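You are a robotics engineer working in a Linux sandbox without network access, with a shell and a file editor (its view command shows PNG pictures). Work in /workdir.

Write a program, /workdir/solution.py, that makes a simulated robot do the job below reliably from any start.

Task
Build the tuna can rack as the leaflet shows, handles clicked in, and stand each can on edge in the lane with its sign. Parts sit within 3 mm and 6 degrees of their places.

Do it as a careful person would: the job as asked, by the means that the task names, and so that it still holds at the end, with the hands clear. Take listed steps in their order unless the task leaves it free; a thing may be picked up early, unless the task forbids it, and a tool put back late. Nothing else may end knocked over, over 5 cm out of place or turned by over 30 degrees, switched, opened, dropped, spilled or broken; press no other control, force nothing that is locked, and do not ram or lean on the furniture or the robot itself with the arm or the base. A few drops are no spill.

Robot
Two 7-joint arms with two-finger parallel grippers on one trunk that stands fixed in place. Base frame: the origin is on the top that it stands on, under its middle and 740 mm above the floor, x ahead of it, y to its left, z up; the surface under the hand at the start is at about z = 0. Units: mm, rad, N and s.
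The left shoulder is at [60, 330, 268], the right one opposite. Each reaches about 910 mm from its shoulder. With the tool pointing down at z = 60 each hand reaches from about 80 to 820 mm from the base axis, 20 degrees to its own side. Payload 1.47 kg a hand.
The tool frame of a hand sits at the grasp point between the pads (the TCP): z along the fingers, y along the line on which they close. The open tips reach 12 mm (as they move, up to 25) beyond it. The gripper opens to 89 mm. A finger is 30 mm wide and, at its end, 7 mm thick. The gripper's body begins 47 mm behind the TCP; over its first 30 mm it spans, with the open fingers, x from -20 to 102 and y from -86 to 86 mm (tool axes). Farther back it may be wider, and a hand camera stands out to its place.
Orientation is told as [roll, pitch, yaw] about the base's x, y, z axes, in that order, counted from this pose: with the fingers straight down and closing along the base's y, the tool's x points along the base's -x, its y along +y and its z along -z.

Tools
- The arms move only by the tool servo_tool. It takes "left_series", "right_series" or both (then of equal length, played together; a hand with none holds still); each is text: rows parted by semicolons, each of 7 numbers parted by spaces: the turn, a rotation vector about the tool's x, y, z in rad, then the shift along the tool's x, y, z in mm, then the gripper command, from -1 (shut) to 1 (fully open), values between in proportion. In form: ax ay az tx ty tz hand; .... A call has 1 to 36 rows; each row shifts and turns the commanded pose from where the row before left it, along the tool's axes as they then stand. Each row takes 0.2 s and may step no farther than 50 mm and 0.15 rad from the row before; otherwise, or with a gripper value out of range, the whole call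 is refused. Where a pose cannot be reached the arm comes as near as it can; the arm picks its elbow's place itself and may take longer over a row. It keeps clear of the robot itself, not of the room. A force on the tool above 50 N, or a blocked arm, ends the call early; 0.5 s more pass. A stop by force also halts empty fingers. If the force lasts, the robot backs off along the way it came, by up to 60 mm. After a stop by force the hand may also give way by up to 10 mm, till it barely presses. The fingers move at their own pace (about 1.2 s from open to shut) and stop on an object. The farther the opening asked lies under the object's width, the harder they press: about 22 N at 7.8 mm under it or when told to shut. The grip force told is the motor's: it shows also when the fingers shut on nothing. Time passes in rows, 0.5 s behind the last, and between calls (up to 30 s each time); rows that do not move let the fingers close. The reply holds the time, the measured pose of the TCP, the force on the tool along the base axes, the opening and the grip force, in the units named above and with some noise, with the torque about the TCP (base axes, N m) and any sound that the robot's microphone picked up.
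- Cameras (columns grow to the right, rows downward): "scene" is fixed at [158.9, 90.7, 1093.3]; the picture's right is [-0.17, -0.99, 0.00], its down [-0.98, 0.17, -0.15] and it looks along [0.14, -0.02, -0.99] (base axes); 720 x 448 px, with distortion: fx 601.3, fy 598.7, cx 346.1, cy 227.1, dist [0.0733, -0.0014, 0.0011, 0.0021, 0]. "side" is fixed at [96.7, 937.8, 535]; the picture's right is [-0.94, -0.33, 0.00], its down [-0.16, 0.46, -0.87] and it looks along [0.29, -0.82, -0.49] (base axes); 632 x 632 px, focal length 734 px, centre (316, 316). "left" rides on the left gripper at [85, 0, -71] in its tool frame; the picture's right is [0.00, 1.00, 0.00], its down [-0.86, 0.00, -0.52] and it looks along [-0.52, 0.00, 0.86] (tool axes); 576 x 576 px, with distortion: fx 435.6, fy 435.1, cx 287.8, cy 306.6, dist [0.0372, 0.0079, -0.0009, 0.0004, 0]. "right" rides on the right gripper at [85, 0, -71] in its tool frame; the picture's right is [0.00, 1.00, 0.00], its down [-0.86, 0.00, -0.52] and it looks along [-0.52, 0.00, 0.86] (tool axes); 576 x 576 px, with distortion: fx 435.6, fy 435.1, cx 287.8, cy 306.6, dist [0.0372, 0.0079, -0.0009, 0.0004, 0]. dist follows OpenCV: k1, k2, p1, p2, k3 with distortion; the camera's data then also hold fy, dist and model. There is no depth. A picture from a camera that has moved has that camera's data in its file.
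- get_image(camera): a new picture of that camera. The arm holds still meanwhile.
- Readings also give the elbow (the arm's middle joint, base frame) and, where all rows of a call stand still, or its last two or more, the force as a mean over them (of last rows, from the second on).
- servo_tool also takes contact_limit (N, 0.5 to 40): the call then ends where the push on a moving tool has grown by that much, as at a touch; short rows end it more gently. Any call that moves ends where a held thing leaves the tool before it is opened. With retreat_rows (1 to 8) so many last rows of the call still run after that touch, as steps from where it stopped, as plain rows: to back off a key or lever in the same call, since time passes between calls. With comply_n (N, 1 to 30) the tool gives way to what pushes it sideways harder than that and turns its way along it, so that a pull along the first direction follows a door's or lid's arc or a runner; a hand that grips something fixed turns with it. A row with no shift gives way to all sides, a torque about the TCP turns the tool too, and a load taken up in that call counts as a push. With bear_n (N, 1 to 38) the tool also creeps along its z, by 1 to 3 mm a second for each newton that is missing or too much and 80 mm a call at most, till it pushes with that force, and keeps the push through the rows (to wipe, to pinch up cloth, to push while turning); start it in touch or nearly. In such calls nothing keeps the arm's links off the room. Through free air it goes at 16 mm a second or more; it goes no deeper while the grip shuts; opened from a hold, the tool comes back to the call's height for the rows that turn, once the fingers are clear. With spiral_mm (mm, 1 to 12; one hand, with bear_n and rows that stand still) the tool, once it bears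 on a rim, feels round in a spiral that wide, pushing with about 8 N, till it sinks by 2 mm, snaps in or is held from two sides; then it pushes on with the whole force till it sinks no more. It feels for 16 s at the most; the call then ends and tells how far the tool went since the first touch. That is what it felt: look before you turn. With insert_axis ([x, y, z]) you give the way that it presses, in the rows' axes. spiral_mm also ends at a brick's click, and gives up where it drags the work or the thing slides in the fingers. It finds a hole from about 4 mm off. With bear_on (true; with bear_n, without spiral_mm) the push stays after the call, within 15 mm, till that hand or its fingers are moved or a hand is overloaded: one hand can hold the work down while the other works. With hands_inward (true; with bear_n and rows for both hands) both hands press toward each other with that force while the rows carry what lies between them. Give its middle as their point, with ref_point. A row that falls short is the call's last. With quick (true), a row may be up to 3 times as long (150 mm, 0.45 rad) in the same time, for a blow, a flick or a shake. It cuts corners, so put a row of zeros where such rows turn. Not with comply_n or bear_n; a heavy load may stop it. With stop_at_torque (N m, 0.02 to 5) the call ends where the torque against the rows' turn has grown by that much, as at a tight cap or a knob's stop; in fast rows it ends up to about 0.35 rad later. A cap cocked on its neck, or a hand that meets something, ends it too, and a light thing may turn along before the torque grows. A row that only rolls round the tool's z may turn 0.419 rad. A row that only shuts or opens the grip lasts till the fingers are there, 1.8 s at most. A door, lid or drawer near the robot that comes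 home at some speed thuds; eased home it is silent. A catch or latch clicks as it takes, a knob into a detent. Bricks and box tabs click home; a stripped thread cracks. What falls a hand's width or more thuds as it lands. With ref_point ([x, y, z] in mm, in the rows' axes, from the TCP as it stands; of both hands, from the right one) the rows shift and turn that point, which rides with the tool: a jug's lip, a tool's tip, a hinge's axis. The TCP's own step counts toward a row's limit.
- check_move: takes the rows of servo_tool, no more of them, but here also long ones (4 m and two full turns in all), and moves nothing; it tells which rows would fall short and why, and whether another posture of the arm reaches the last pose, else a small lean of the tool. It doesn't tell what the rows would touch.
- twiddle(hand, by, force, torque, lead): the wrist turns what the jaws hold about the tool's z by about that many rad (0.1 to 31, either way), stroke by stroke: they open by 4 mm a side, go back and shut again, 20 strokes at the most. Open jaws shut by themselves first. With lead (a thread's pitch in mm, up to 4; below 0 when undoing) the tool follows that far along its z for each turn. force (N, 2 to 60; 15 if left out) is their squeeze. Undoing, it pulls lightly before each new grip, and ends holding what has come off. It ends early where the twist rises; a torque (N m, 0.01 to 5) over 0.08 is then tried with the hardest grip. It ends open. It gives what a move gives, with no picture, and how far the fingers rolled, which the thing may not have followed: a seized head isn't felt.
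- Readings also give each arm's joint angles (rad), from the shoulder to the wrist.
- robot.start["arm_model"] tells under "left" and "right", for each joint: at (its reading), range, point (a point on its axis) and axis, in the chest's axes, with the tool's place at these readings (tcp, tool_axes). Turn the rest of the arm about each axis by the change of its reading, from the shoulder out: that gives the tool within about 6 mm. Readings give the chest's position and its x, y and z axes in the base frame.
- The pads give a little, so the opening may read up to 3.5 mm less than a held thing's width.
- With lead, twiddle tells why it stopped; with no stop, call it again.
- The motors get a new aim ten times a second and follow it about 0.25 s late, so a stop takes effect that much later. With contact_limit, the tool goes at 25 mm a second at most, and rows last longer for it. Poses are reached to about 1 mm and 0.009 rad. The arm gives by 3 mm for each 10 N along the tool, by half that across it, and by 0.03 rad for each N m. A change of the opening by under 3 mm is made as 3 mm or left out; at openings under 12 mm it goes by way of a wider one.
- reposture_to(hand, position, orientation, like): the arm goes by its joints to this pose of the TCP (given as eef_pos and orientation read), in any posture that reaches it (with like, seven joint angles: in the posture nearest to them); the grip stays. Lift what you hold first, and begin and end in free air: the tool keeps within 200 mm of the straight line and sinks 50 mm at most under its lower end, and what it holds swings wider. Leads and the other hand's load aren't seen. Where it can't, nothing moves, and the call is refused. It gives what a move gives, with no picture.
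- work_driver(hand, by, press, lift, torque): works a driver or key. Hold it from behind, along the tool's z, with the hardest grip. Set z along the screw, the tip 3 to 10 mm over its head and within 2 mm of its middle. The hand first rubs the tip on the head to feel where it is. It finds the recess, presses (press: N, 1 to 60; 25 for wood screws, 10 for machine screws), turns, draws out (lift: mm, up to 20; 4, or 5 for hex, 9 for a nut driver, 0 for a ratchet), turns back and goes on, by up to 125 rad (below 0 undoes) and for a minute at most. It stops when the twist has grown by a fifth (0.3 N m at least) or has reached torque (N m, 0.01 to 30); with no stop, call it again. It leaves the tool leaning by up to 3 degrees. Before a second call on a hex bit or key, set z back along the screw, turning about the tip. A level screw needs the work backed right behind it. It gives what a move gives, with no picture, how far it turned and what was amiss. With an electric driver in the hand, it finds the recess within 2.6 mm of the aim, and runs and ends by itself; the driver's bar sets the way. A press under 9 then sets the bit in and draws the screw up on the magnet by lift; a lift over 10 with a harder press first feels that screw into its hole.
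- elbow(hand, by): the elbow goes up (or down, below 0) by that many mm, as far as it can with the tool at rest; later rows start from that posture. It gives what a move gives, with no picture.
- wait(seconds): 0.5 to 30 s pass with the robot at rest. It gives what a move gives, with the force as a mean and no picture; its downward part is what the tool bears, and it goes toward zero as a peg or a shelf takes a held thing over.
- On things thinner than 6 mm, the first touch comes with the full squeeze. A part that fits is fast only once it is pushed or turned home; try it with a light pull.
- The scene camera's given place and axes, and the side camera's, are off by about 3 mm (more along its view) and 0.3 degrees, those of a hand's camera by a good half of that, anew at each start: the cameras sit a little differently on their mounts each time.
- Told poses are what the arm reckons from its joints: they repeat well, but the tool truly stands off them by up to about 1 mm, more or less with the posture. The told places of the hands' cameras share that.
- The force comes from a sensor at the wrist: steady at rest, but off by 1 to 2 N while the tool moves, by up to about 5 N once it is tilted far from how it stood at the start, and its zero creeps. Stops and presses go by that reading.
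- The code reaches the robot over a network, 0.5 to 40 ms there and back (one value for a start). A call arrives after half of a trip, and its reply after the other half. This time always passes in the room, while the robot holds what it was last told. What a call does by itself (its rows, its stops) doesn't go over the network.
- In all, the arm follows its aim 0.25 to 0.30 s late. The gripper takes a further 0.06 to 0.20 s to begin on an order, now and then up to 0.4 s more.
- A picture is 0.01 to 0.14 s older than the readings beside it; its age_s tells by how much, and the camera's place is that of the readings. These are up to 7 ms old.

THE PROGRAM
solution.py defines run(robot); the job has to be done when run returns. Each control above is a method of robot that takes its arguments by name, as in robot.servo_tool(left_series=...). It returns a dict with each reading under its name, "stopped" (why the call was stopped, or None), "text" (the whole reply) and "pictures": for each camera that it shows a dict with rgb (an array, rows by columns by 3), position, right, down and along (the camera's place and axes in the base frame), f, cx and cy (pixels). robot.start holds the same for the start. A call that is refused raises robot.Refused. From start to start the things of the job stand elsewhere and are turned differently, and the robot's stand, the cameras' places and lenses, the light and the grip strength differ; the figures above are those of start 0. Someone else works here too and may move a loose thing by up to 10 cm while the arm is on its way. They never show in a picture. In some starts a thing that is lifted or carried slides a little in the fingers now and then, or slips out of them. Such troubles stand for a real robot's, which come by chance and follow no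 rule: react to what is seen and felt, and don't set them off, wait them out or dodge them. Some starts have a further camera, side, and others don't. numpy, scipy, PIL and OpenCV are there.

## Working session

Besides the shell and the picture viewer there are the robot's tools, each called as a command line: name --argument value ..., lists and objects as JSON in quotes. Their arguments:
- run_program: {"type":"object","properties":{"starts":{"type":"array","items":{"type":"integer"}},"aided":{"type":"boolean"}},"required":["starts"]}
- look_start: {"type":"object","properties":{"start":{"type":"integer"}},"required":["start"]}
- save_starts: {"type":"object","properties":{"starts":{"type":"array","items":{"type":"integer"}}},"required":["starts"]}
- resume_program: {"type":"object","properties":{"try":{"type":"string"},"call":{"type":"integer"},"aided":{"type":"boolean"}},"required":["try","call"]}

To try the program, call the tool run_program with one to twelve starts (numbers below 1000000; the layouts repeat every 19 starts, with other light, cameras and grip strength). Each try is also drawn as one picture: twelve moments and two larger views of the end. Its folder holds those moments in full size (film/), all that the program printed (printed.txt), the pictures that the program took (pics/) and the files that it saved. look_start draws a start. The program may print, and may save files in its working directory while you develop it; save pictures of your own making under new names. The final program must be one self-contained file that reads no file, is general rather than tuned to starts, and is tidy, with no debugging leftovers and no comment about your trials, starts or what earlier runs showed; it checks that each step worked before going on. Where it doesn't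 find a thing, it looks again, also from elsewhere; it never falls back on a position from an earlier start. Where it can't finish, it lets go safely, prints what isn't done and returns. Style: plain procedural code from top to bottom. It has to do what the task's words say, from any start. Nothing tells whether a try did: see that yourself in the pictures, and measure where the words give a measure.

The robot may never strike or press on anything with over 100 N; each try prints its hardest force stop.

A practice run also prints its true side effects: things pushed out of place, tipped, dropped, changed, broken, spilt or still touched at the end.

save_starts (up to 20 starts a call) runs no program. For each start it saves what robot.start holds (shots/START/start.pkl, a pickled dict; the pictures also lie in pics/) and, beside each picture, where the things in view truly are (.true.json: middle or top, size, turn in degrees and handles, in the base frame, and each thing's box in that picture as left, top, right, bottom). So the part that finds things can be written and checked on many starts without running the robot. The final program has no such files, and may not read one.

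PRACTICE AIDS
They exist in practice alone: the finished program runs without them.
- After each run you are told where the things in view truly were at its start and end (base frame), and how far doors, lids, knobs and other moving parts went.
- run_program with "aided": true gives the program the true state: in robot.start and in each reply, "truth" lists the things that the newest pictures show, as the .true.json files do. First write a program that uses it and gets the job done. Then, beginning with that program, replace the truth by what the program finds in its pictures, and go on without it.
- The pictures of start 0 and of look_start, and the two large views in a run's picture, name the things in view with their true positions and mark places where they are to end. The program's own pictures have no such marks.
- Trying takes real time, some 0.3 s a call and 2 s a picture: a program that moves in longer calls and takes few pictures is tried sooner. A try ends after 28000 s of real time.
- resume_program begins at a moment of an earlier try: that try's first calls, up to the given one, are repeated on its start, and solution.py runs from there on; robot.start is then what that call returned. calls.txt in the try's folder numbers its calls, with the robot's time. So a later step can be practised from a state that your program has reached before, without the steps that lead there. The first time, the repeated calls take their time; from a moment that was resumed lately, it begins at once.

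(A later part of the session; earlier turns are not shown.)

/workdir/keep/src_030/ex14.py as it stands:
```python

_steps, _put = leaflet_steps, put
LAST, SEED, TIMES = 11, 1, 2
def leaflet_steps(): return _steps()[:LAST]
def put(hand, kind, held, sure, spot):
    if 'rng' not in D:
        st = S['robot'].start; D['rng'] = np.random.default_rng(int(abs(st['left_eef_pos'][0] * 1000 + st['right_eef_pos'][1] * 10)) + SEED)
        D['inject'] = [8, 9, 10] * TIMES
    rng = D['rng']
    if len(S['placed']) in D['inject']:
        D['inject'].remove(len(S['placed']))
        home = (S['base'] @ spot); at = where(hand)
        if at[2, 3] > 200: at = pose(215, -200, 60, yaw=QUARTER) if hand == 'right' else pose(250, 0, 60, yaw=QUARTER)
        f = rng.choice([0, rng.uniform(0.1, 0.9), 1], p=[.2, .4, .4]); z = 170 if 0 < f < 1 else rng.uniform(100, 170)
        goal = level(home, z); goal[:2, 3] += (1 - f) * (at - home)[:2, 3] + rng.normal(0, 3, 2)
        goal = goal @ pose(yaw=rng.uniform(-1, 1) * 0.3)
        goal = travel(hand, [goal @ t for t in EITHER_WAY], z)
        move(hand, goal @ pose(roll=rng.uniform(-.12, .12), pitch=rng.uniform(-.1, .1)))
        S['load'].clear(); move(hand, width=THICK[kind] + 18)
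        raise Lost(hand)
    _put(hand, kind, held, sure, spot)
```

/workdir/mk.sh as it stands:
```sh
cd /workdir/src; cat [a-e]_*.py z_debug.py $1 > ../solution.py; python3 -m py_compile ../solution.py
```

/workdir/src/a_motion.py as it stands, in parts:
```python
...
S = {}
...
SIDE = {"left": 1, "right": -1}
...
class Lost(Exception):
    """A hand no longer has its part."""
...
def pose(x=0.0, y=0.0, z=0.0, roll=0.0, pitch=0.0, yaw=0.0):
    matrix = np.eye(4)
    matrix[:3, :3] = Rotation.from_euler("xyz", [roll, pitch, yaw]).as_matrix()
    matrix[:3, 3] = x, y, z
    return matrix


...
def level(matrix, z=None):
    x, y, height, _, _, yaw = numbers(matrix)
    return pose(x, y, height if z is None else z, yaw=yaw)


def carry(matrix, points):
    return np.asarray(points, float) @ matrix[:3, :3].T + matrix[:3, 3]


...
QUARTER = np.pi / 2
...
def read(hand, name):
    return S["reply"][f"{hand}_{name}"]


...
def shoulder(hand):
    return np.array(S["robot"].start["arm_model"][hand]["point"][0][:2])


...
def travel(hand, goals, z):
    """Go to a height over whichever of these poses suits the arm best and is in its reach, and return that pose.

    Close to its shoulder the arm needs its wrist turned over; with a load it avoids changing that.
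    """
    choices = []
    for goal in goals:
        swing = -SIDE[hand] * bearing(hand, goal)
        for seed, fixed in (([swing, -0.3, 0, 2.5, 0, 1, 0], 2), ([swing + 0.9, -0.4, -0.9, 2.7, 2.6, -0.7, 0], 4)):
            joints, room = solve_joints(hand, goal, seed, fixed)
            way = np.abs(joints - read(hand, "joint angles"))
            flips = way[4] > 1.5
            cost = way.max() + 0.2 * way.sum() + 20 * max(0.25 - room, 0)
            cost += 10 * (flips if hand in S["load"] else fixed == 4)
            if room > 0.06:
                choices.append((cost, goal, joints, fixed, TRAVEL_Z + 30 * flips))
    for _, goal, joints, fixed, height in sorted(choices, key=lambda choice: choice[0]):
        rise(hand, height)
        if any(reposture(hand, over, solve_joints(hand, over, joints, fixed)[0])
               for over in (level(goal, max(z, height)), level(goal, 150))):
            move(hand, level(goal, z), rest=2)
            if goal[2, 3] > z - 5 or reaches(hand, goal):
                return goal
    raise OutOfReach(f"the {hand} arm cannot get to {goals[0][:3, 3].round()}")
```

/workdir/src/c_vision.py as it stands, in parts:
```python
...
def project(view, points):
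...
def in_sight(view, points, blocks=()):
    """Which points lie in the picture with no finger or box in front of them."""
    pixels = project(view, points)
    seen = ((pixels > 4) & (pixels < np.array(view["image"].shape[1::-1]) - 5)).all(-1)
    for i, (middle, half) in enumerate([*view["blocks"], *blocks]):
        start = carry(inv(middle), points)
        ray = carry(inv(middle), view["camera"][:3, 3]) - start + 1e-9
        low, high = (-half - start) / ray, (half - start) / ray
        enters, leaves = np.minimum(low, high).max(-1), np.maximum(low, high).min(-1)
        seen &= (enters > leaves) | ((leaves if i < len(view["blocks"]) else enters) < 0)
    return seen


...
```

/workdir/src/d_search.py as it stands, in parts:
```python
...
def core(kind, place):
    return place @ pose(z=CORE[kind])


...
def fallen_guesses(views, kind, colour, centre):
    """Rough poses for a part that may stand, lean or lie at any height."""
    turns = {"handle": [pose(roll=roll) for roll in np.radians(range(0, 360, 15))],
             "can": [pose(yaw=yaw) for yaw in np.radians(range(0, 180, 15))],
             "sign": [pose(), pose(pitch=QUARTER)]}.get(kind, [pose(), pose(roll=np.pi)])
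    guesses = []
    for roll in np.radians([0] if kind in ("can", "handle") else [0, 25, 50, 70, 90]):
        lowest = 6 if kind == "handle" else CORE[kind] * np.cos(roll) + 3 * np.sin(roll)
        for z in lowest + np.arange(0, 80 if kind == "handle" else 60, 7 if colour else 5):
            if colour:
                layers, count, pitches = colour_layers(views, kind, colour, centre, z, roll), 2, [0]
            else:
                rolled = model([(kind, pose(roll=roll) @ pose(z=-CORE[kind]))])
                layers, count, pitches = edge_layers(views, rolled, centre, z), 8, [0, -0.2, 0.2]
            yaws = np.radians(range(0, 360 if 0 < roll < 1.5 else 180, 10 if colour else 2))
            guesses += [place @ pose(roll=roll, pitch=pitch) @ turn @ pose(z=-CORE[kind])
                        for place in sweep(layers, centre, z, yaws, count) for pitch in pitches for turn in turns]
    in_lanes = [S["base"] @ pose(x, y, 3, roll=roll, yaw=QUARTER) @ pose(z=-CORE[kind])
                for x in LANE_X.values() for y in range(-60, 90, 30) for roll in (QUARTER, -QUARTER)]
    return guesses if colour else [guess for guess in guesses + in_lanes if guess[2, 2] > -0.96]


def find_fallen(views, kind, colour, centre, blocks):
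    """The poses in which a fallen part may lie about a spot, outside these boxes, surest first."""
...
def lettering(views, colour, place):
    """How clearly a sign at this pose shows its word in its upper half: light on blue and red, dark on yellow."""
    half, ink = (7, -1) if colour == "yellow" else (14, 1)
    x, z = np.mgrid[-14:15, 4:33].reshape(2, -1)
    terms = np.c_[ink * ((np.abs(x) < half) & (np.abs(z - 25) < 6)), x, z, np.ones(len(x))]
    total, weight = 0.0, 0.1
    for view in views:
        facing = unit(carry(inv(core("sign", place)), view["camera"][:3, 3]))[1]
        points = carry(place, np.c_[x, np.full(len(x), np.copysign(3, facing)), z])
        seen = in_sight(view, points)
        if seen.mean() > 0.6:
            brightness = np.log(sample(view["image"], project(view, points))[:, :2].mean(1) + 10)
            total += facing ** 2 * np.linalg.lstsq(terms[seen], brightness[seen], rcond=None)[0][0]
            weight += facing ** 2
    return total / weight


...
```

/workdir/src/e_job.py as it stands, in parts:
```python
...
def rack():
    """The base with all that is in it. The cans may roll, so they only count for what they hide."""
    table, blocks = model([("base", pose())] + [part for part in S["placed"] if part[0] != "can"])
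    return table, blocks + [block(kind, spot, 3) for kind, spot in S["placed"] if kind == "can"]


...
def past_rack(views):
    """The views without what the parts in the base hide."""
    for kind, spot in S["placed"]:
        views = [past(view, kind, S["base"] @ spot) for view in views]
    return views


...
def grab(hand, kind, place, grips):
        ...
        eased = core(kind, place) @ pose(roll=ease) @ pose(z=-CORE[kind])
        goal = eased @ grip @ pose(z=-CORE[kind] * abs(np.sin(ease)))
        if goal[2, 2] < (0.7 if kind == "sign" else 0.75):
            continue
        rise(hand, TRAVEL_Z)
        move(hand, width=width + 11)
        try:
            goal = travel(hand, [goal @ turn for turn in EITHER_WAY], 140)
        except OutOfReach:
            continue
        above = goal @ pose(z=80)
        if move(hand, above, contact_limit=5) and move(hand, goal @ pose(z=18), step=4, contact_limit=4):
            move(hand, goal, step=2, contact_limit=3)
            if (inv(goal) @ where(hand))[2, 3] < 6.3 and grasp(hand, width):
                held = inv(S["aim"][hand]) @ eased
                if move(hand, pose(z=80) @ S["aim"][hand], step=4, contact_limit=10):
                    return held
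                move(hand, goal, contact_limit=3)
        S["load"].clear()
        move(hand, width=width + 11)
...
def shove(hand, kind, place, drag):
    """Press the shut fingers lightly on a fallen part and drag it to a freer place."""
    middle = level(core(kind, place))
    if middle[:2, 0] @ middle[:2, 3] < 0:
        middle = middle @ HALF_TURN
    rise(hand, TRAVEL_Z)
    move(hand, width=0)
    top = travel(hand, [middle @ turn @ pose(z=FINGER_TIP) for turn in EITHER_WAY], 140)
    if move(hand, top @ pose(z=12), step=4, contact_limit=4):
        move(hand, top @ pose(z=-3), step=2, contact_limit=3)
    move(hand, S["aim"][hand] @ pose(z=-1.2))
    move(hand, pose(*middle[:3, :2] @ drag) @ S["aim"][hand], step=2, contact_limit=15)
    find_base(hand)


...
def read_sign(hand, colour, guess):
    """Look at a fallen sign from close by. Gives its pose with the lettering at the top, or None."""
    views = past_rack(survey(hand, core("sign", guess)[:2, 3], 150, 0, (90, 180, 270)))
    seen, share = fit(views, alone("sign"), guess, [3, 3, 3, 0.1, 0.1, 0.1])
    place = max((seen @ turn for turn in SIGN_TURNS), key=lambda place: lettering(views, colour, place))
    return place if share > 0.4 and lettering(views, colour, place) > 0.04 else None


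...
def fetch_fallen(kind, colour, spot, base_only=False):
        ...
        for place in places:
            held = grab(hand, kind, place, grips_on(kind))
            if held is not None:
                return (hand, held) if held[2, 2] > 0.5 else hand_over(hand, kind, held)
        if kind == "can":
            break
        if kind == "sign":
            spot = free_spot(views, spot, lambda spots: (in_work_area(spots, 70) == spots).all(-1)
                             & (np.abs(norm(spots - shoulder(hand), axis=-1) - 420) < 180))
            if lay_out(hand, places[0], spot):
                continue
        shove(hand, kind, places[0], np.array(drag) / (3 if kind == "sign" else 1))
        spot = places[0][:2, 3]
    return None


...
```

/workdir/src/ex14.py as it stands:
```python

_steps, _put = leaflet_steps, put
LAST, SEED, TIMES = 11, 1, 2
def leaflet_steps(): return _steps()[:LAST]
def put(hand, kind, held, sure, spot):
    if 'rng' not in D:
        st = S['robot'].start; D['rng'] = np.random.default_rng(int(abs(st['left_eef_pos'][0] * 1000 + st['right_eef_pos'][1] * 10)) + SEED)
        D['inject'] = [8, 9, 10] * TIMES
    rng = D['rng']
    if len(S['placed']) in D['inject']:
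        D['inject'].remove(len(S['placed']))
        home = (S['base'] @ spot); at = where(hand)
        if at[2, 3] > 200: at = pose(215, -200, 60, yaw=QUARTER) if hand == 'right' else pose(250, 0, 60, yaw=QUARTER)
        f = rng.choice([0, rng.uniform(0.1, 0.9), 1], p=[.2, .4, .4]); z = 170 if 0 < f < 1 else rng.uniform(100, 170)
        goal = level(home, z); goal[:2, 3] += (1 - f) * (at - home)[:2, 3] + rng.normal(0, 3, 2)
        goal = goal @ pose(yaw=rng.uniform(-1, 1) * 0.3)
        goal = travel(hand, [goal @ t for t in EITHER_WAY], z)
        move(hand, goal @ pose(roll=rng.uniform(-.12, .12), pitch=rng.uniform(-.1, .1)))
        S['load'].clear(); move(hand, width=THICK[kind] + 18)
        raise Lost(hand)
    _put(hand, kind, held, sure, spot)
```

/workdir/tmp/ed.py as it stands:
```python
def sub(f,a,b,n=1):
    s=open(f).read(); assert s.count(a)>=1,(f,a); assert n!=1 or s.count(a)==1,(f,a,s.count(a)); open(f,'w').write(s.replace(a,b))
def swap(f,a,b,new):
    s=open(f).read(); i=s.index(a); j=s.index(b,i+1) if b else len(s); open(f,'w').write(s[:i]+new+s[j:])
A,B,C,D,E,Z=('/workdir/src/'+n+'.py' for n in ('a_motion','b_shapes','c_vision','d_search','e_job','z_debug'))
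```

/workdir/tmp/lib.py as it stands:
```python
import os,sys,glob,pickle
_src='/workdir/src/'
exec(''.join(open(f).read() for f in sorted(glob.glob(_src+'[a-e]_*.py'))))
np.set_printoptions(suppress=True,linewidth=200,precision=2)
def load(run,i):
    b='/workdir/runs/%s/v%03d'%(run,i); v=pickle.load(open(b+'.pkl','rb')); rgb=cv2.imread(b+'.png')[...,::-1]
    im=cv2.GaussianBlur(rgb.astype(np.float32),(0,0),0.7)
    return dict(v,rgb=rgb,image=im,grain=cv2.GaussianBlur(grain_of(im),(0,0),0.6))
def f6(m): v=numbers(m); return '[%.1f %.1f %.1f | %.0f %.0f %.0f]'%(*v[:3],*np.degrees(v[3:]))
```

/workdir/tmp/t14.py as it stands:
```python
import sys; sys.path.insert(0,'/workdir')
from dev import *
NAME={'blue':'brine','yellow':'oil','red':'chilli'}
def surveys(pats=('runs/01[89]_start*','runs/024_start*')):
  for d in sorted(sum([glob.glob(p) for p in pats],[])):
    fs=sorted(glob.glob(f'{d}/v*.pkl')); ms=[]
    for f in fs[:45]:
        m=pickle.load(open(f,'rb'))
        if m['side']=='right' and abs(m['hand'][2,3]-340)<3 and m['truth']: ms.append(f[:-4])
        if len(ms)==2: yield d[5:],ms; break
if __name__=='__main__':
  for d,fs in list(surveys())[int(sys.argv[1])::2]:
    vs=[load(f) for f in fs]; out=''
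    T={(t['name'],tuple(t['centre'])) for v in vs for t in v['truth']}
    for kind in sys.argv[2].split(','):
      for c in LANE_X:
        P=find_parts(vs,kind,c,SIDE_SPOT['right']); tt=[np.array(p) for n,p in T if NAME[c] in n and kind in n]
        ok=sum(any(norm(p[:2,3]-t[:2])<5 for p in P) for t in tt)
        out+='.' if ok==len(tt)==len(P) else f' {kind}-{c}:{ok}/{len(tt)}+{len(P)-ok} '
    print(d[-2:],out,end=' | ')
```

```bash
cd /workdir && ps aux | grep t22 | head; cat tmp/o0 tmp/o1
```

```text
agent     8880  0.0  0.0   4320  2624 ?        S    11:11   0:00 grep t22
103 y 113 [ 145 -120    3] 90 [np.float64(2.9)] 43s
103 y 130 [230 -65  28] 0 [np.float64(3.6)] 40s
104 y 62 [246  14  26] 40 [] 39s
104 y 72 [246  14  26] 40 [np.float64(197.8), np.float64(211.8)] 36s
104 y 99 [246  14  26] 40 [] 37s
104 y 105 [246  14  26] 40 [] 37s
104 y 114 [246  14  26] 40 [] 36s
105 y 100 [295 164   3] 90 [np.float64(1.5)] 42s
105 y 111 [295 164   3] 90 [np.float64(1.7)] 34s
105 y 130 [295 164   3] 90 [np.float64(316.4), np.float64(303.2)] 39s
105 y 139 [295 164   3] 90 [] 36s
105 y 151 [295 164   3] 90 [np.float64(1.4)] 36s
106 y 80 [175 -40   8] 76 [np.float64(1.6)] 35s
106 y 86 [175 -40   8] 76 [np.float64(1.3), np.float64(207.6)] 38s
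107 y 102 [ 430 -352    3] 90 [np.float64(0.5)] 36s
107 y 117 [214 149  17] 90 [np.float64(3.4)] 35s
107 y 123 [214 149  17] 90 [np.float64(4.1)] 36s
107 y 146 [214 149  17] 90 [np.float64(185.7), np.float64(190.3), np.float64(143.9)] 36s
107 y 155 [214 149  17] 90 [] 38s
107 y 161 [214 149  17] 90 [np.float64(105.9), np.float64(123.7)] 36s
109 y 72 [220  39  31] 90 [np.float64(1.9)] 38s
109 y 86 [221  37  31] 90 [np.float64(2.1)] 36s
109 y 100 [173  37   3] 90 [np.float64(1.3)] 38s
109 y 116 [133 -14   3] 90 [np.float64(0.9)] 38s
109 y 130 [223  97  32] 0 [np.float64(1.7)] 36s
109 y 143 [142 -15   3] 90 [np.float64(1.0)] 39s
```

```bash
cd /workdir && pkill -f t22.py; cat > tmp/t23.py <<'E'
exec(open('/workdir/tmp/lib.py').read())
import cProfile,pstats
run,col,ids='030_start104','yellow',(62,63,64)
vs=[load(run,i) for i in ids]; S.update(base=vs[0]['base'],placed=vs[0]['placed'])
spot=np.mean([(v['hand']@pose(70))[:2,3] for v in vs],0)
views=past_rack(vs); known=[(S['base']@m,h) for m,h in rack()[1]]
cProfile.run("P=find_fallen(views,'sign',col,spot,known)",'/tmp/prof')
pstats.Stats('/tmp/prof').sort_stats('cumtime').print_stats(12)
print([f6(p) for p in P])
E
OMP_NUM_THREADS=1 python3 tmp/t23.py | cut -c1-150 | grep -v '^$'
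```

```text
Fri Dec 25 11:12:14 2026    /tmp/prof
         4405875 function calls (4405867 primitive calls) in 41.080 seconds
   Ordered by: cumulative time
   List reduced from 197 to 12 due to restriction <12>
   ncalls  tottime  percall  cumtime  percall filename:lineno(function)
        1    0.000    0.000   41.080   41.080 {built-in method builtins.exec}
        1    0.001    0.001   41.080   41.080 <string>:1(<module>)
        1    0.008    0.008   41.079   41.079 <string>:707(find_fallen)
        1    0.005    0.005   28.499   28.499 <string>:685(fallen_guesses)
     2730    6.166    0.002   26.242    0.010 <string>:427(in_sight)
       45    0.131    0.003   24.641    0.548 <string>:598(colour_layers)
      135    0.009    0.000   24.093    0.178 <string>:576(from_above)
   138888   17.152    0.000   17.152    0.000 {method 'reduce' of 'numpy.ufunc' objects}
    43873    0.045    0.000    7.884    0.000 {method 'max' of 'numpy.ndarray' objects}
    38085    0.034    0.000    7.798    0.000 {method 'min' of 'numpy.ndarray' objects}
[]
```

```bash
cd /workdir && python3 - <<'E'
exec(open('/workdir/tmp/ed.py').read())
sub(C,"start = carry(inv(middle), points)\n","start = np.asfortranarray(carry(inv(middle), points))\n")
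sub(D,'''"sign": [pose(), pose(pitch=QUARTER)]}''','''"sign": [pose(pitch=pitch) for pitch in np.radians(range(0, 90, 15))]}''')
E
OMP_NUM_THREADS=1 python3 tmp/t23.py | cut -c1-150 | grep -v '^$'
```

```text
Fri Dec 25 11:12:54 2026    /tmp/prof
         5713021 function calls (5713013 primitive calls) in 29.537 seconds
   Ordered by: cumulative time
   List reduced from 198 to 12 due to restriction <12>
   ncalls  tottime  percall  cumtime  percall filename:lineno(function)
        1    0.000    0.000   29.537   29.537 {built-in method builtins.exec}
        1    0.001    0.001   29.537   29.537 <string>:1(<module>)
        1    0.013    0.013   29.536   29.536 <string>:707(find_fallen)
      557    2.185    0.004   14.364    0.026 <string>:482(comb)
        1    0.006    0.006   10.375   10.375 <string>:685(fallen_guesses)
     3606    2.948    0.001    8.760    0.002 <string>:427(in_sight)
    22905    4.512    0.000    7.316    0.000 <string>:403(project)
       45    0.126    0.003    6.838    0.152 <string>:598(colour_layers)
      135    0.007    0.000    6.345    0.047 <string>:576(from_above)
   154718    5.290    0.000    5.336    0.000 <string>:52(carry)
     3471    0.434    0.000    4.859    0.001 <string>:440(visible_edges)
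      120    0.101    0.001    4.110    0.034 <string>:503(fit)
['[246.2 2.4 12.3 | 2 40 92]']
```

```bash
cd /workdir && python3 - <<'E'
exec(open('/workdir/tmp/ed.py').read())
sub(D,"np.radians(range(0, 90, 15))]}","np.radians(range(0, 91, 15))]}")
sub(D,"project(view, points))[:, :2].mean(1) + 10)","project(view, points))[:, 1] + 10)")
sub(A,'''        for seed, fixed in (([swing, -0.3, 0, 2.5, 0, 1, 0], 2), ([swing + 0.9, -0.4, -0.9, 2.7, 2.6, -0.7, 0], 4)):
''','''        for seed, fixed in (([swing, -0.3, 0, 2.5, 0, 1, 0], 2), ([swing + 0.9, -0.4, -0.9, 2.7, 2.6, -0.7, 0], 4),
                            ([swing - 0.9, -0.4, 0.9, 2.7, -2.6, -0.7, 0], 4)):
''')
sub(A,"cost += 10 * (flips if hand in S[\"load\"] else fixed == 4)","cost += 10 * (flips if hand in S[\"load\"] else fixed == 4) + 3 * (seed[4] < 0)")
sub(E,'''    """Press the shut fingers lightly on a fallen part and drag it to a freer place."""
    middle = level(core(kind, place))
    if middle[:2, 0] @ middle[:2, 3] < 0:
''','''    """Press the shut fingers lightly on a fallen part and drag it to a freer place; a sign first off the rack."""
    middle = level(core(kind, place))
    if kind == "sign":
        middle[:2, :2] = np.copysign(1, (inv(S["base"]) @ middle)[1, 3]) * S["base"][:2, :2]
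        middle, drag = middle @ pose(0, 4), np.array(drag[::-1]) / 2
    elif middle[:2, 0] @ middle[:2, 3] < 0:
''')
sub(E,'''shove(hand, kind, places[0], np.array(drag) / (3 if kind == "sign" else 1))''','''shove(hand, kind, places[0], drag)''')
sub(E,'''150, 0, (90, 180, 270)))
''','''150, 70 * norm(guess[:2, 1]), (90, 180, 270)))
''')
sub(E,'''key=lambda place: lettering(views, colour, place))
''','''
                key=lambda place: lettering(views, colour, place) + 0.06 * place[2, 2])
''')
sub(E,"SIGN_TURNS), \n","SIGN_TURNS),\n")
sub(E,'''                             & (np.abs(norm(spots - shoulder(hand), axis=-1) - 420) < 180))
''','''                             & (np.abs(norm(spots - shoulder(hand), axis=-1) - 420) < 180)
                             & (SIDE[hand] * spots[..., 1] > -60))
''')
sub(E,'''        except OutOfReach:
            if S["load"]:
                raise
''','''        except OutOfReach:
            if S["load"]:
                raise Lost(*S["load"]) from None
''')
E
export OMP_NUM_THREADS=1; (timeout 500 python3 tmp/t14.py 0 sign,can > tmp/o0 & timeout 500 python3 tmp/t14.py 1 sign,can > tmp/o1; wait); cat tmp/o0 tmp/o1; head -5 dev.py
```

```text
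20 ...... | 26 ...... | 37 ...... | 41 ...... | 46 ...... | 49 ...... | 53 ...... | 58 ...... | 60 ...... | 62 ...... | 65 ...... | 67 ...... | 23 ...... | 33 ...... | 29 ...... | 43 ...... | 47 ...... | 50  sign-blue:1/1+1 .. can-blue:2/2+1 .. | 57  sign-blue:1/1+1 ..... | 59 ... can-blue:1/2+0 .. | 61 ...... | 63 ...... | 66 ...... | 68 ...... | import sys,pickle,glob,time,os
import cv2,numpy as np
_src=''.join(open(f).read() for f in sorted(glob.glob('/workdir/src/[a-e]_*.py')))
exec(compile(_src,'core','exec'))
np.set_printoptions(suppress=True,linewidth=200,precision=3)
```

```bash
cd /workdir && sh mk.sh ex14.py
```

```text
(no output)
```

run_program --starts '[103,104,105,107,109,112,113,114]' --aided true

```text
start 103: the program ran to its end; ended at 1685 s after 1025 calls; force stops 0; side effects: none; picture: runs/031_start103/film.png
truly, at the start (base frame, mm): can rack base middle [342.0, 111.0, 7.0], turned -94.0 degrees; lane panel middle [415.0, 510.0, 30.0], turned 0.0 degrees; lane panel middle [415.0, 465.0, 30.0], turned 0.0 degrees; lane panel middle [415.0, 420.0, 30.0], turned 0.0 degrees; lane panel middle [415.0, 375.0, 30.0], turned 0.0 degrees; cross rail middle [290.0, 430.0, 27.0], turned -90.0 degrees; cross rail middle [245.0, 430.0, 27.0], turned -90.0 degrees; brine sign middle [265.0, -200.0, 28.0], turned -90.0 degrees; brine tuna can middle [456.0, -285.0, 43.0], turned -180.0 degrees; brine tuna can middle [366.0, -115.0, 43.0], turned -180.0 degrees; oil sign middle [265.0, -285.0, 28.0], turned -90.0 degrees; oil tuna can middle [456.0, -115.0, 43.0], turned -180.0 degrees; oil tuna can middle [366.0, -200.0, 43.0], turned -180.0 degrees; chilli sign middle [265.0, -115.0, 28.0], turned -90.0 degrees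; chilli tuna can middle [456.0, -200.0, 43.0], turned -180.0 degrees; chilli tuna can middle [366.0, -285.0, 43.0], turned -180.0 degrees
truly, at the end (base frame, mm): can rack base middle [344.0, 112.0, 7.0], turned -95.0 degrees; lane panel middle [354.0, 83.0, 26.0], turned 176.0 degrees; lane panel middle [350.0, 28.0, 26.0], turned -5.0 degrees; lane panel middle [358.0, 138.0, 26.0], turned -4.0 degrees; lane panel middle [363.0, 193.0, 26.0], turned -4.0 degrees; cross rail middle [282.0, 116.0, 33.0], turned -95.0 degrees; cross rail middle [430.0, 105.0, 33.0], turned 85.0 degrees; brine sign middle [259.0, 174.0, 23.0], turned -95.0 degrees; brine tuna can middle [455.0, -283.0, 43.0], turned 179.0 degrees; brine tuna can middle [367.0, -112.0, 43.0], turned 179.0 degrees; oil sign middle [254.0, 119.0, 23.0], turned -95.0 degrees; oil tuna can middle [457.0, -113.0, 43.0], turned 179.0 degrees; oil tuna can middle [366.0, -197.0, 43.0], turned 179.0 degrees; chilli sign middle [250.0, 64.0, 23.0], turned -94.0 degrees; chilli tuna can middle [456.0, -198.0, 43.0], turned 179.0 degrees; chilli tuna can middle [365.0, -282.0, 43.0], turned 179.0 degrees
LOST 2 pick 418,511,74 c100; F 414,511,30/0; LOST 2 put  442,271,170 c137; F 435,392,20/63; F 435,392,20/64; g+; LOST 3 pick 490,396,198 c231; F 464,390,24/86; F 464,391,24/86; g+; handed; LOST 8 put  258,-201,105 c515; F 284,-187,18/106; r107; g+; handed; LOST 8 put  255,61,169 c579; F -46,14,23/58; r91; g+; handed; LOST 9 put  259,27,169 c702; F 208,25,2/89; r88; g+; handed; LOST 9 put  230,-76,169 c767; F 228,-76,28/90; r0; g+; LOST 10 put  266,-114,153 c869; F 386,34,65/90; r-; LOST 10 put  259,-45,170 c923; F 256,-41,23/22; r22; g+; The rack is built and filled.

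start 104: the program ran to its end; ended at 1800 s after 1130 calls; force stops 0; side effects: none; picture: runs/031_start104/film.png
truly, at the start (base frame, mm): can rack base middle [335.0, 152.0, 7.0], turned -90.0 degrees; lane panel middle [415.0, 560.0, 30.0], turned 0.0 degrees; lane panel middle [415.0, 515.0, 30.0], turned 0.0 degrees; lane panel middle [415.0, 470.0, 30.0], turned 0.0 degrees; lane panel middle [415.0, 425.0, 30.0], turned 0.0 degrees; cross rail middle [290.0, 480.0, 27.0], turned -90.0 degrees; cross rail middle [245.0, 480.0, 27.0], turned -90.0 degrees; brine sign middle [252.0, -135.0, 28.0], turned -94.0 degrees; brine tuna can middle [437.0, -231.0, 43.0], turned 176.0 degrees; brine tuna can middle [358.0, -56.0, 43.0], turned 176.0 degrees; oil sign middle [247.0, -219.0, 28.0], turned -94.0 degrees; oil tuna can middle [448.0, -61.0, 43.0], turned 176.0 degrees; oil tuna can middle [353.0, -141.0, 43.0], turned 176.0 degrees; chilli sign middle [257.0, -50.0, 28.0], turned -94.0 degrees; chilli tuna can middle [442.0, -146.0, 43.0], turned 176.0 degrees; chilli tuna can middle [347.0, -226.0, 43.0], turned 176.0 degrees
truly, at the end (base frame, mm): can rack base middle [339.0, 153.0, 7.0], turned -90.0 degrees; lane panel middle [351.0, 236.0, 26.0], turned 180.0 degrees; lane panel middle [351.0, 126.0, 26.0], turned 0.0 degrees; lane panel middle [351.0, 71.0, 26.0], turned 0.0 degrees; lane panel middle [351.0, 181.0, 26.0], turned 0.0 degrees; cross rail middle [425.0, 153.0, 33.0], turned -90.0 degrees; cross rail middle [278.0, 153.0, 33.0], turned -90.0 degrees; brine sign middle [250.0, 209.0, 23.0], turned -90.0 degrees; brine tuna can middle [429.0, -227.0, 43.0], turned -2.0 degrees; brine tuna can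 middle [346.0, -54.0, 43.0], turned 178.0 degrees; oil sign middle [250.0, 154.0, 23.0], turned -90.0 degrees; oil tuna can middle [435.0, -58.0, 43.0], turned -2.0 degrees; oil tuna can middle [344.0, -139.0, 43.0], turned 178.0 degrees; chilli sign middle [249.0, 98.0, 23.0], turned -90.0 degrees; chilli tuna can middle [433.0, -142.0, 43.0], turned -2.0 degrees; chilli tuna can middle [339.0, -223.0, 43.0], turned -2.0 degrees
LOST 8 put  250,-135,169 c340; F 449,-232,22/21; r-; r-; LOST 8 put  253,-128,100 c408; F 252,-122,27/85; r20; g-; g-; sh; F 254,-122,27/86; r9; g+; LOST 9 put  243,7,170 c577; F 242,15,25/50; r50; g-; solution.py:1468: UserWarning: Gimbal lock detected. Setting third angle to zero since it is not possible to uniquely determine all angles.
  _wrap('grab', lambda r, *a: (log('  grabbed', r is not None and f6(r)), say('g+' if r is not None else 'g-')), lambda *a: log(' GRAB'))
g+; laid 139,-58; F 146,-57,3/90; r89; g+; handed; LOST 9 put  252,2,165 c688; F 255,15,24/38; r38; g+; LOST 10 put  248,61,169 c800; F 259,62,32/90; r15; g-; g-; sh; F 198,67,3/90; r93; g-; g-; sh; F 198,35,3/93; r88; g-; g+; laid 138,-59; F 136,-58,3/90; r90; g+; handed; LOST 10 put  248,19,170 c1048; F 394,193,61/95; r-; The rack is built and filled.

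start 105: the program ran to its end; ended at 2074 s after 1301 calls; force stops 0; side effects: none; picture: runs/031_start105/film.png
truly, at the start (base frame, mm): can rack base middle [257.0, 49.0, 7.0], turned 160.0 degrees; lane panel middle [370.0, 460.0, 30.0], turned -1.0 degrees; lane panel middle [370.0, 415.0, 30.0], turned -1.0 degrees; lane panel middle [369.0, 370.0, 30.0], turned -1.0 degrees; lane panel middle [369.0, 325.0, 30.0], turned -1.0 degrees; cross rail middle [244.0, 381.0, 27.0], turned -91.0 degrees; cross rail middle [199.0, 382.0, 27.0], turned -91.0 degrees; brine sign middle [215.0, -250.0, 28.0], turned -90.0 degrees; brine tuna can middle [406.0, -335.0, 43.0], turned -180.0 degrees; brine tuna can middle [316.0, -165.0, 43.0], turned -180.0 degrees; oil sign middle [215.0, -335.0, 28.0], turned -90.0 degrees; oil tuna can middle [406.0, -165.0, 43.0], turned -180.0 degrees; oil tuna can middle [316.0, -250.0, 43.0], turned -180.0 degrees; chilli sign middle [215.0, -165.0, 28.0], turned -90.0 degrees; chilli tuna can middle [406.0, -250.0, 43.0], turned -180.0 degrees; chilli tuna can middle [316.0, -335.0, 43.0], turned -180.0 degrees
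truly, at the end (base frame, mm): can rack base middle [250.0, 51.0, 7.0], turned 163.0 degrees; lane panel middle [220.0, 47.0, 26.0], turned -107.0 degrees; lane panel middle [273.0, 31.0, 26.0], turned -107.0 degrees; lane panel middle [326.0, 15.0, 26.0], turned -107.0 degrees; lane panel middle [168.0, 63.0, 26.0], turned -107.0 degrees; cross rail middle [225.0, -32.0, 33.0], turned -17.0 degrees; cross rail middle [269.0, 110.0, 33.0], turned 163.0 degrees; brine sign middle [329.0, 121.0, 23.0], turned -17.0 degrees; brine tuna can middle [406.0, -335.0, 43.0], turned -180.0 degrees; brine tuna can middle [316.0, -165.0, 43.0], turned -180.0 degrees; oil sign middle [277.0, 137.0, 23.0], turned 164.0 degrees; oil tuna can middle [406.0, -165.0, 43.0], turned -180.0 degrees; oil tuna can middle [316.0, -250.0, 43.0], turned -180.0 degrees; chilli sign middle [224.0, 153.0, 23.0], turned 163.0 degrees; chilli tuna can middle [406.0, -250.0, 43.0], turned -180.0 degrees; chilli tuna can middle [316.0, -335.0, 43.0], turned -180.0 degrees
LOST 8 put  340,115,111 c312; F 329,105,27/43; r43; g-; g-; sh; F 327,104,19/91; r73; g-; g-; sh; F 330,107,26/51; r50; g-; g-; sh; F 324,117,16/88; r92; g+; handed; LOST 8 put  330,117,165 c563; F 331,173,3/90; r90; g+; handed; LOST 9 put  273,135,162 c701; F 275,136,26/17; r17; g+; LOST 9 put  277,138,169 c749; F 218,154,16/89; r90; g-; g-; sh; F 227,183,9/111; r67; g-; g-; sh; F 234,182,8/65; r65; g-; g+; laid 428,152; F 427,152,2/84; r90; g+; handed; slide 9 2.2; LOST 10 put  224,-70,169 c1059; F 227,-73,18/87; r0; g+; LOST 10 put  223,150,105 c1104; F 253,176,2/86; r88; g-; g+; laid 416,153; F 415,154,2/89; r90; g+; handed; The rack is built and filled.

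start 107: the program ran to its end; ended at 2900 s after 1569 calls; force stops 0; side effects: none; picture: runs/031_start107/film.png
truly, at the start (base frame, mm): can rack base middle [295.0, 150.0, 7.0], turned -88.0 degrees; lane panel middle [365.0, 560.0, 30.0], turned 0.0 degrees; lane panel middle [365.0, 515.0, 30.0], turned 0.0 degrees; lane panel middle [365.0, 470.0, 30.0], turned 0.0 degrees; lane panel middle [365.0, 425.0, 30.0], turned 0.0 degrees; cross rail middle [240.0, 480.0, 27.0], turned -90.0 degrees; cross rail middle [195.0, 480.0, 27.0], turned -90.0 degrees; brine sign middle [215.0, -150.0, 28.0], turned -90.0 degrees; brine tuna can middle [406.0, -235.0, 43.0], turned 180.0 degrees; brine tuna can middle [316.0, -65.0, 43.0], turned -180.0 degrees; oil sign middle [215.0, -235.0, 28.0], turned -90.0 degrees; oil tuna can middle [406.0, -65.0, 43.0], turned 180.0 degrees; oil tuna can middle [316.0, -150.0, 43.0], turned -180.0 degrees; chilli sign middle [215.0, -65.0, 28.0], turned -90.0 degrees; chilli tuna can middle [406.0, -150.0, 43.0], turned 180.0 degrees; chilli tuna can middle [316.0, -235.0, 43.0], turned -180.0 degrees
truly, at the end (base frame, mm): can rack base middle [298.0, 150.0, 7.0], turned -89.0 degrees; lane panel middle [312.0, 67.0, 26.0], turned -179.0 degrees; lane panel middle [311.0, 123.0, 26.0], turned 1.0 degrees; lane panel middle [309.0, 178.0, 26.0], turned 1.0 degrees; lane panel middle [308.0, 233.0, 26.0], turned 1.0 degrees; cross rail middle [384.0, 152.0, 33.0], turned -88.0 degrees; cross rail middle [236.0, 148.0, 33.0], turned -88.0 degrees; brine sign middle [207.0, 202.0, 23.0], turned -88.0 degrees; brine tuna can middle [406.0, -235.0, 43.0], turned -180.0 degrees; brine tuna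 can middle [316.0, -65.0, 43.0], turned -180.0 degrees; oil sign middle [207.0, 148.0, 23.0], turned 91.0 degrees; oil tuna can middle [406.0, -65.0, 43.0], turned -180.0 degrees; oil tuna can middle [316.0, -150.0, 43.0], turned -180.0 degrees; chilli sign middle [215.0, 133.0, 31.0], turned 153.0 degrees; chilli tuna can middle [406.0, -150.0, 43.0], turned -180.0 degrees; chilli tuna can middle [316.0, -235.0, 43.0], turned -180.0 degrees
slide 2 6.0; slide 3 3.0; LOST 6 pick 406,349,94 c318; F 296,348,62/1; LOST 8 put  208,-3,170 c423; F 387,-200,64/89; r-; r-; r-; F 387,-199,66/97; r-; r53; g-; solution.py:1468: UserWarning: Gimbal lock detected. Setting third angle to zero since it is not possible to uniquely determine all angles.
  _wrap('grab', lambda r, *a: (log('  grabbed', r is not None and f6(r)), say('g+' if r is not None else 'g-')), lambda *a: log(' GRAB'))
g+; laid 136,46; F 136,37,2/89; r90; g+; handed; LOST 8 put  198,198,150 c621; F 203,113,17/90; r91; g-; g+; laid 131,39; F 131,39,2/89; r90; g+; handed; F; F 215,-236,26/88; r2; g+; LOST 9 put  217,-139,169 c861; F 205,-95,26/91; r90; g-; g-; sh; F 189,-97,12/89; r89; g+; handed; LOST 9 put  206,147,108 c972; F 210,70,30/91; r90; g-; g-; sh; F; F; F 255,41,18/87; r-; F 326,66,57/89; r-; F 178,72,7/92; r91; g-; g+; laid 130,6; F 130,7,3/90; r90; g+; handed; LOST 10 put  207,90,115 c1315; F 214,132,30/90; F 215,132,31/89; F 215,132,30/89; F; F 215,132,30/89; F 215,133,30/90; F 372,67,71/88; r-; F; F; F 216,131,30/90; F; F; Stopped: found no sign to take. Not put in: red sign.
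LOST 10 pick 300,-136,280 c1563;

start 109: the program ran to its end; ended at 2152 s after 1348 calls; force stops 0; side effects: none; picture: runs/031_start109/film.png
truly, at the start (base frame, mm): can rack base middle [298.0, 98.0, 7.0], turned -88.0 degrees; lane panel middle [364.0, 497.0, 30.0], turned 0.0 degrees; lane panel middle [364.0, 452.0, 30.0], turned 0.0 degrees; lane panel middle [363.0, 407.0, 30.0], turned 0.0 degrees; lane panel middle [363.0, 362.0, 30.0], turned 0.0 degrees; cross rail middle [238.0, 418.0, 27.0], turned -90.0 degrees; cross rail middle [193.0, 418.0, 27.0], turned -90.0 degrees; brine sign middle [212.0, -204.0, 28.0], turned -89.0 degrees; brine tuna can middle [404.0, -286.0, 43.0], turned -179.0 degrees; brine tuna can middle [311.0, -117.0, 43.0], turned -179.0 degrees; oil sign middle [213.0, -289.0, 28.0], turned -89.0 degrees; oil tuna can middle [401.0, -116.0, 43.0], turned -179.0 degrees; oil tuna can middle [313.0, -202.0, 43.0], turned -179.0 degrees; chilli sign middle [210.0, -119.0, 28.0], turned -89.0 degrees; chilli tuna can middle [403.0, -201.0, 43.0], turned -179.0 degrees; chilli tuna can middle [314.0, -287.0, 43.0], turned -179.0 degrees
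truly, at the end (base frame, mm): can rack base middle [302.0, 98.0, 7.0], turned -88.0 degrees; lane panel middle [317.0, 16.0, 26.0], turned -178.0 degrees; lane panel middle [313.0, 126.0, 26.0], turned 2.0 degrees; lane panel middle [312.0, 181.0, 26.0], turned 2.0 degrees; lane panel middle [315.0, 71.0, 26.0], turned 2.0 degrees; cross rail middle [388.0, 101.0, 33.0], turned 92.0 degrees; cross rail middle [240.0, 96.0, 33.0], turned 92.0 degrees; brine sign middle [211.0, 150.0, 23.0], turned 92.0 degrees; brine tuna can middle [404.0, -286.0, 43.0], turned -179.0 degrees; brine tuna can middle [311.0, -117.0, 43.0], turned -179.0 degrees; oil sign middle [213.0, 96.0, 23.0], turned -88.0 degrees; oil tuna can middle [401.0, -116.0, 43.0], turned -179.0 degrees; oil tuna can middle [313.0, -202.0, 43.0], turned -179.0 degrees; chilli sign middle [215.0, 40.0, 23.0], turned -88.0 degrees; chilli tuna can middle [403.0, -201.0, 43.0], turned -179.0 degrees; chilli tuna can middle [314.0, -287.0, 43.0], turned -179.0 degrees
LOST 8 put  211,23,169 c356; F 213,30,16/90; r91; g+; handed; LOST 8 put  210,-24,169 c421; F 388,-317,22/54; r-; r-; r-; F 400,-269,50/65; r-; F 212,-49,22/66; r66; g-; solution.py:1468: UserWarning: Gimbal lock detected. Setting third angle to zero since it is not possible to uniquely determine all angles.
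  _wrap('grab', lambda r, *a: (log('  grabbed', r is not None and f6(r)), say('g+' if r is not None else 'g-')), lambda *a: log(' GRAB'))
g+; laid 145,-8; F 146,-1,2/90; r90; g-; g-; sh; F 133,88,2/89; r89; g+; handed; F 211,-288,27/1; r1; g+; LOST 9 put  208,99,107 c820; F 210,95,15/85; r91; g+; handed; LOST 9 put  212,26,170 c886; F 214,24,32/90; r0; g+; LOST 10 put  210,40,127 c995; F 271,231,3/90; r71; g-; g-; sh; F; LOST 10 put  217,42,122 c1104; F 163,39,2/92; r95; g-; g-; sh; F 340,122,52/66; r-; r-; r89; g+; handed; The rack is built and filled.

start 112: the program ran to its end; ended at 5555 s after 3113 calls; force stops 0; side effects: none; picture: runs/031_start112/film.png
truly, at the start (base frame, mm): can rack base middle [366.0, 60.0, 7.0], turned -12.0 degrees; lane panel middle [415.0, 460.0, 30.0], turned 0.0 degrees; lane panel middle [415.0, 415.0, 30.0], turned 0.0 degrees; lane panel middle [415.0, 370.0, 30.0], turned 0.0 degrees; lane panel middle [415.0, 325.0, 30.0], turned 0.0 degrees; cross rail middle [290.0, 380.0, 27.0], turned -90.0 degrees; cross rail middle [245.0, 380.0, 27.0], turned -90.0 degrees; brine sign middle [264.0, -250.0, 28.0], turned -87.0 degrees; brine tuna can middle [459.0, -324.0, 43.0], turned -177.0 degrees; brine tuna can middle [360.0, -160.0, 43.0], turned -177.0 degrees; oil sign middle [269.0, -335.0, 28.0], turned -87.0 degrees; oil tuna can middle [450.0, -155.0, 43.0], turned -177.0 degrees; oil tuna can middle [365.0, -245.0, 43.0], turned -177.0 degrees; chilli sign middle [259.0, -165.0, 28.0], turned -87.0 degrees; chilli tuna can middle [454.0, -240.0, 43.0], turned -177.0 degrees; chilli tuna can middle [369.0, -329.0, 43.0], turned -177.0 degrees
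truly, at the end (base frame, mm): can rack base middle [371.0, 113.0, 7.0], turned -9.0 degrees; lane panel middle [454.0, 112.0, 26.0], turned -99.0 degrees; lane panel middle [291.0, 139.0, 26.0], turned -99.0 degrees; lane panel middle [345.0, 130.0, 26.0], turned -99.0 degrees; lane panel middle [400.0, 121.0, 26.0], turned -99.0 degrees; cross rail middle [360.0, 53.0, 33.0], turned 171.0 degrees; cross rail middle [384.0, 198.0, 33.0], turned 171.0 degrees; brine sign middle [302.0, 33.0, 23.0], turned 171.0 degrees; brine tuna can middle [459.0, -325.0, 43.0], turned -177.0 degrees; brine tuna can middle [359.0, -159.0, 43.0], turned -179.0 degrees; oil sign middle [358.0, 35.0, 25.0], turned 171.0 degrees; oil tuna can middle [450.0, -155.0, 43.0], turned -177.0 degrees; oil tuna can middle [365.0, -245.0, 43.0], turned -177.0 degrees; chilli sign middle [259.0, -165.0, 28.0], turned -87.0 degrees; chilli tuna can middle [454.0, -240.0, 43.0], turned -177.0 degrees; chilli tuna can middle [369.0, -329.0, 43.0], turned -177.0 degrees
slide 5 3.9; LOST 8 put  285,-16,140 c344; F 207,4,10/66; r115; g+; handed; LOST 8 put  246,0,113 c408; F 175,-53,1/89; r91; g-; g-; sh; F 166,-1,2/91; r90; g+; handed; slide 8 2.5; slide 8 3.3; LOST 9 put  345,-31,130 c632; F 435,-77,9/65; r114; g+; handed; LOST 9 put  342,-28,153 c696; F 340,-15,26/46; r47; g-; g-; sh; F 340,-4,25/84; r12; g-; g-; sh; F 327,-15,26/45; r46; g-; g-; sh; F 329,-14,26/47; r46; g-; g-; sh; F 330,-12,26/46; r46; g-; g-; sh; F 330,-11,26/47; r46; g-; g-; sh; F 331,-11,26/46; r46; g-; g-; sh; F 328,-10,26/51; r51; g-; g-; sh; F 331,-10,24/45; r46; g-; g-; sh; F 337,4,24/44; r45; g-; g-; sh; F 337,4,24/45; r46; g-; g-; sh; F 337,4,24/46; r45; g-; g-; sh; F 336,4,25/45; r45; g-; g-; sh; F 338,4,24/44; r45;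 g-; g-; sh; F 341,8,24/45; r45; g-; g-; sh; F 341,8,24/45; r46; g-; g-; sh; F 363,-251,26/50; r-; r45; g-; g-; sh; F 340,9,25/45; r45; g-; g-; sh; F 343,9,25/45; r45; g-; g-; sh; F 344,11,25/46; r46; g-; g-; sh; F 344,10,23/45; r45; g-; g-; sh; F 344,11,24/45; r46; g-; g-; sh; F 343,11,24/46; r45; g-; g-; sh; F 345,11,24/46; r45; g-; g-; sh; F 347,14,24/45; r45; g-; g-; sh; F 325,63,55/74; r-; r50; g-; g-; sh; F 346,14,23/95; r50; g-; g-; sh; F 346,14,24/44; r46; g-; g-; sh; F 347,14,23/95; r51; g-; g-; sh; F 357,35,25/45; r45; g-; g-; sh; F; F; F; F 413,209,17/80; r-; r-; F 359,34,25/98; r-; r-; Stopped: found no sign to take. Not put in: yellow sign, red sign.
LOST 9 pick 352,62,149 c3076;

start 113: the program ran to its end; ended at 3642 s after 2147 calls; force stops 0; side effects: none; picture: runs/031_start113/film.png
truly, at the start (base frame, mm): can rack base middle [243.0, 104.0, 7.0], turned 92.0 degrees; lane panel middle [368.0, 507.0, 30.0], turned -2.0 degrees; lane panel middle [366.0, 463.0, 30.0], turned -2.0 degrees; lane panel middle [365.0, 418.0, 30.0], turned -2.0 degrees; lane panel middle [363.0, 373.0, 30.0], turned -2.0 degrees; cross rail middle [240.0, 432.0, 27.0], turned -92.0 degrees; cross rail middle [195.0, 433.0, 27.0], turned -92.0 degrees; brine sign middle [215.0, -200.0, 28.0], turned -90.0 degrees; brine tuna can middle [406.0, -285.0, 43.0], turned -180.0 degrees; brine tuna can middle [316.0, -115.0, 43.0], turned -180.0 degrees; oil sign middle [215.0, -285.0, 28.0], turned -90.0 degrees; oil tuna can middle [406.0, -115.0, 43.0], turned -180.0 degrees; oil tuna can middle [316.0, -200.0, 43.0], turned -180.0 degrees; chilli sign middle [215.0, -115.0, 28.0], turned -90.0 degrees; chilli tuna can middle [406.0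, -200.0, 43.0], turned -180.0 degrees; chilli tuna can middle [316.0, -285.0, 43.0], turned -180.0 degrees
truly, at the end (base frame, mm): can rack base middle [310.0, 87.0, 7.0], turned 102.0 degrees; lane panel middle [282.0, 165.0, 26.0], turned 12.0 degrees; lane panel middle [293.0, 111.0, 26.0], turned 12.0 degrees; lane panel middle [304.0, 57.0, 26.0], turned 12.0 degrees; lane panel middle [315.0, 4.0, 26.0], turned 12.0 degrees; cross rail middle [226.0, 69.0, 33.0], turned 102.0 degrees; cross rail middle [371.0, 99.0, 33.0], turned 102.0 degrees; brine sign middle [409.0, 51.0, 23.0], turned 102.0 degrees; brine tuna can middle [414.0, -286.0, 43.0], turned 179.0 degrees; brine tuna can middle [326.0, -119.0, 43.0], turned -1.0 degrees; oil sign middle [399.0, 105.0, 23.0], turned 101.0 degrees; oil tuna can middle [417.0, -116.0, 43.0], turned 179.0 degrees; oil tuna can middle [326.0, -200.0, 43.0], turned 179.0 degrees; chilli sign middle [388.0, 159.0, 23.0], turned -78.0 degrees; chilli tuna can middle [416.0, -201.0, 43.0], turned 179.0 degrees; chilli tuna can middle [324.0, -285.0, 43.0], turned 179.0 degrees
LOST 0 put  370,417,170 c40; F 367,462,30/0; slide 0 3.5; slide 7 5.6; LOST 8 put  333,52,110 c391; F 531,4,75/47; r-; F 325,50,17/80; r105; g-; g-; sh; F 386,50,3/91; r92; g+; handed; LOST 8 put  234,-152,169 c569; F 231,-164,28/90; r0; g+; LOST 8 put  344,53,54 c631; F 533,2,70/46; r-; F 531,4,78/47; r0; g+; F 536,6,55/15; F 202,73,72/87; r-; r10; g-; g-; sh; F 217,-284,28/85; r10; g+; LOST 9 put  265,-109,170 c919; F 266,-103,28/90; r0; g-; g-; sh; F 276,-101,27/0; r0; g-; g-; sh; F 278,-119,28/90; r0; g-; g-; sh; F 277,-119,27/1; r0; g-; g-; sh; F 257,-122,12/90; r91; g+; handed; LOST 9 put  295,56,170 c1171; F 301,53,31/1; r0; g-; g-; sh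; F 328,53,33/91; r0; g-; g-; sh; F 332,43,33/90; r2; g-; g-; sh; F 328,45,33/90; r0; g-; g-; sh; F 314,43,19/91; r95; g-; g-; sh; F 340,33,20/90; r89; g-; g-; sh; F 362,36,17/89; r88; g-; g-; sh; F 364,28,17/88; r90; g-; g-; sh; F 362,31,17/90; r88; g-; g-; sh; F 328,24,17/87; r85; g-; g+; laid 169,-11; F 172,-10,2/90; r89; g+; handed; LOST 10 put  241,-84,169 c1901; F 244,-80,28/90; r0; g+; LOST 10 put  336,86,170 c1946; F 514,200,40/76; r85; g-; g+; laid 130,-19; F 132,-18,2/89; r90; g+; handed; The rack is built and filled.

start 114: the program ran to its end; ended at 3364 s after 1954 calls; force stops 0; side effects: none; picture: runs/031_start114/film.png
truly, at the start (base frame, mm): can rack base middle [302.0, 104.0, 7.0], turned -19.0 degrees; lane panel middle [415.0, 510.0, 30.0], turned 0.0 degrees; lane panel middle [415.0, 465.0, 30.0], turned 0.0 degrees; lane panel middle [415.0, 420.0, 30.0], turned 0.0 degrees; lane panel middle [415.0, 375.0, 30.0], turned 0.0 degrees; cross rail middle [290.0, 430.0, 27.0], turned -90.0 degrees; cross rail middle [245.0, 430.0, 27.0], turned -90.0 degrees; brine sign middle [265.0, -200.0, 28.0], turned -90.0 degrees; brine tuna can middle [456.0, -285.0, 43.0], turned -180.0 degrees; brine tuna can middle [366.0, -115.0, 43.0], turned -180.0 degrees; oil sign middle [265.0, -285.0, 28.0], turned -90.0 degrees; oil tuna can middle [456.0, -115.0, 43.0], turned -180.0 degrees; oil tuna can middle [366.0, -200.0, 43.0], turned -180.0 degrees; chilli sign middle [265.0, -115.0, 28.0], turned -90.0 degrees; chilli tuna can middle [456.0, -200.0, 43.0], turned -180.0 degrees; chilli tuna can middle [366.0, -285.0, 43.0], turned -180.0 degrees
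truly, at the end (base frame, mm): can rack base middle [319.0, 141.0, 7.0], turned -24.0 degrees; lane panel middle [349.0, 141.0, 26.0], turned -114.0 degrees; lane panel middle [400.0, 118.0, 26.0], turned -114.0 degrees; lane panel middle [299.0, 163.0, 26.0], turned -114.0 degrees; lane panel middle [249.0, 186.0, 26.0], turned -114.0 degrees; cross rail middle [354.0, 219.0, 33.0], turned 156.0 degrees; cross rail middle [294.0, 84.0, 33.0], turned -24.0 degrees; brine sign middle [232.0, 81.0, 23.0], turned 156.0 degrees; brine tuna can middle [456.0, -285.0, 43.0], turned -180.0 degrees; brine tuna can middle [366.0, -115.0, 43.0], turned -180.0 degrees; oil sign middle [282.0, 59.0, 23.0], turned -23.0 degrees; oil tuna can middle [456.0, -115.0, 43.0], turned -180.0 degrees; oil tuna can middle [366.0, -200.0, 43.0], turned -180.0 degrees; chilli sign middle [333.0, 37.0, 23.0], turned 156.0 degrees; chilli tuna can middle [456.0, -200.0, 43.0], turned -180.0 degrees; chilli tuna can middle [366.0, -285.0, 43.0], turned -180.0 degrees
LOST 8 put  221,37,112 c392; F 136,14,2/91; r88; g+; handed; LOST 8 put  226,36,134 c458; F 219,49,25/86; r93; g-; g-; sh; F 219,50,24/89; r89; g-; g-; sh; F 214,56,22/61; r95; g-; g-; sh; F 219,52,25/90; r89; g-; g-; sh; F 225,68,25/91; r89; g-; g-; sh; F 225,68,25/91; r89; g-; g-; sh; F 225,67,26/90; r88; g-; g-; sh; F 221,69,26/90; r88; g-; g-; sh; F 228,67,25/89; r90; g-; g-; sh; F 236,90,17/92; r87; g-; g-; sh; F 211,63,10/91; r87; g-; g+; laid 131,-58; F 131,-59,2/90; r89; g+; handed; F; F; F 264,-284,27/0; r0; g+; LOST 9 put  272,-170,169 c1511; F 277,-171,28/90; r0; g+; LOST 9 put  274,-66,170 c1557; F 276,-26,2/89; r90; g+; handed; LOST 10 put  299,-42,169 c1679; F 294,-46,8/110; r68; g+; handed; LOST 10 put  331,36,103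 c1742; F; F 299,12,2/89; r87; g-; g-; sh; F 285,-17,2/92; r88; g+; handed; The rack is built and filled.
```

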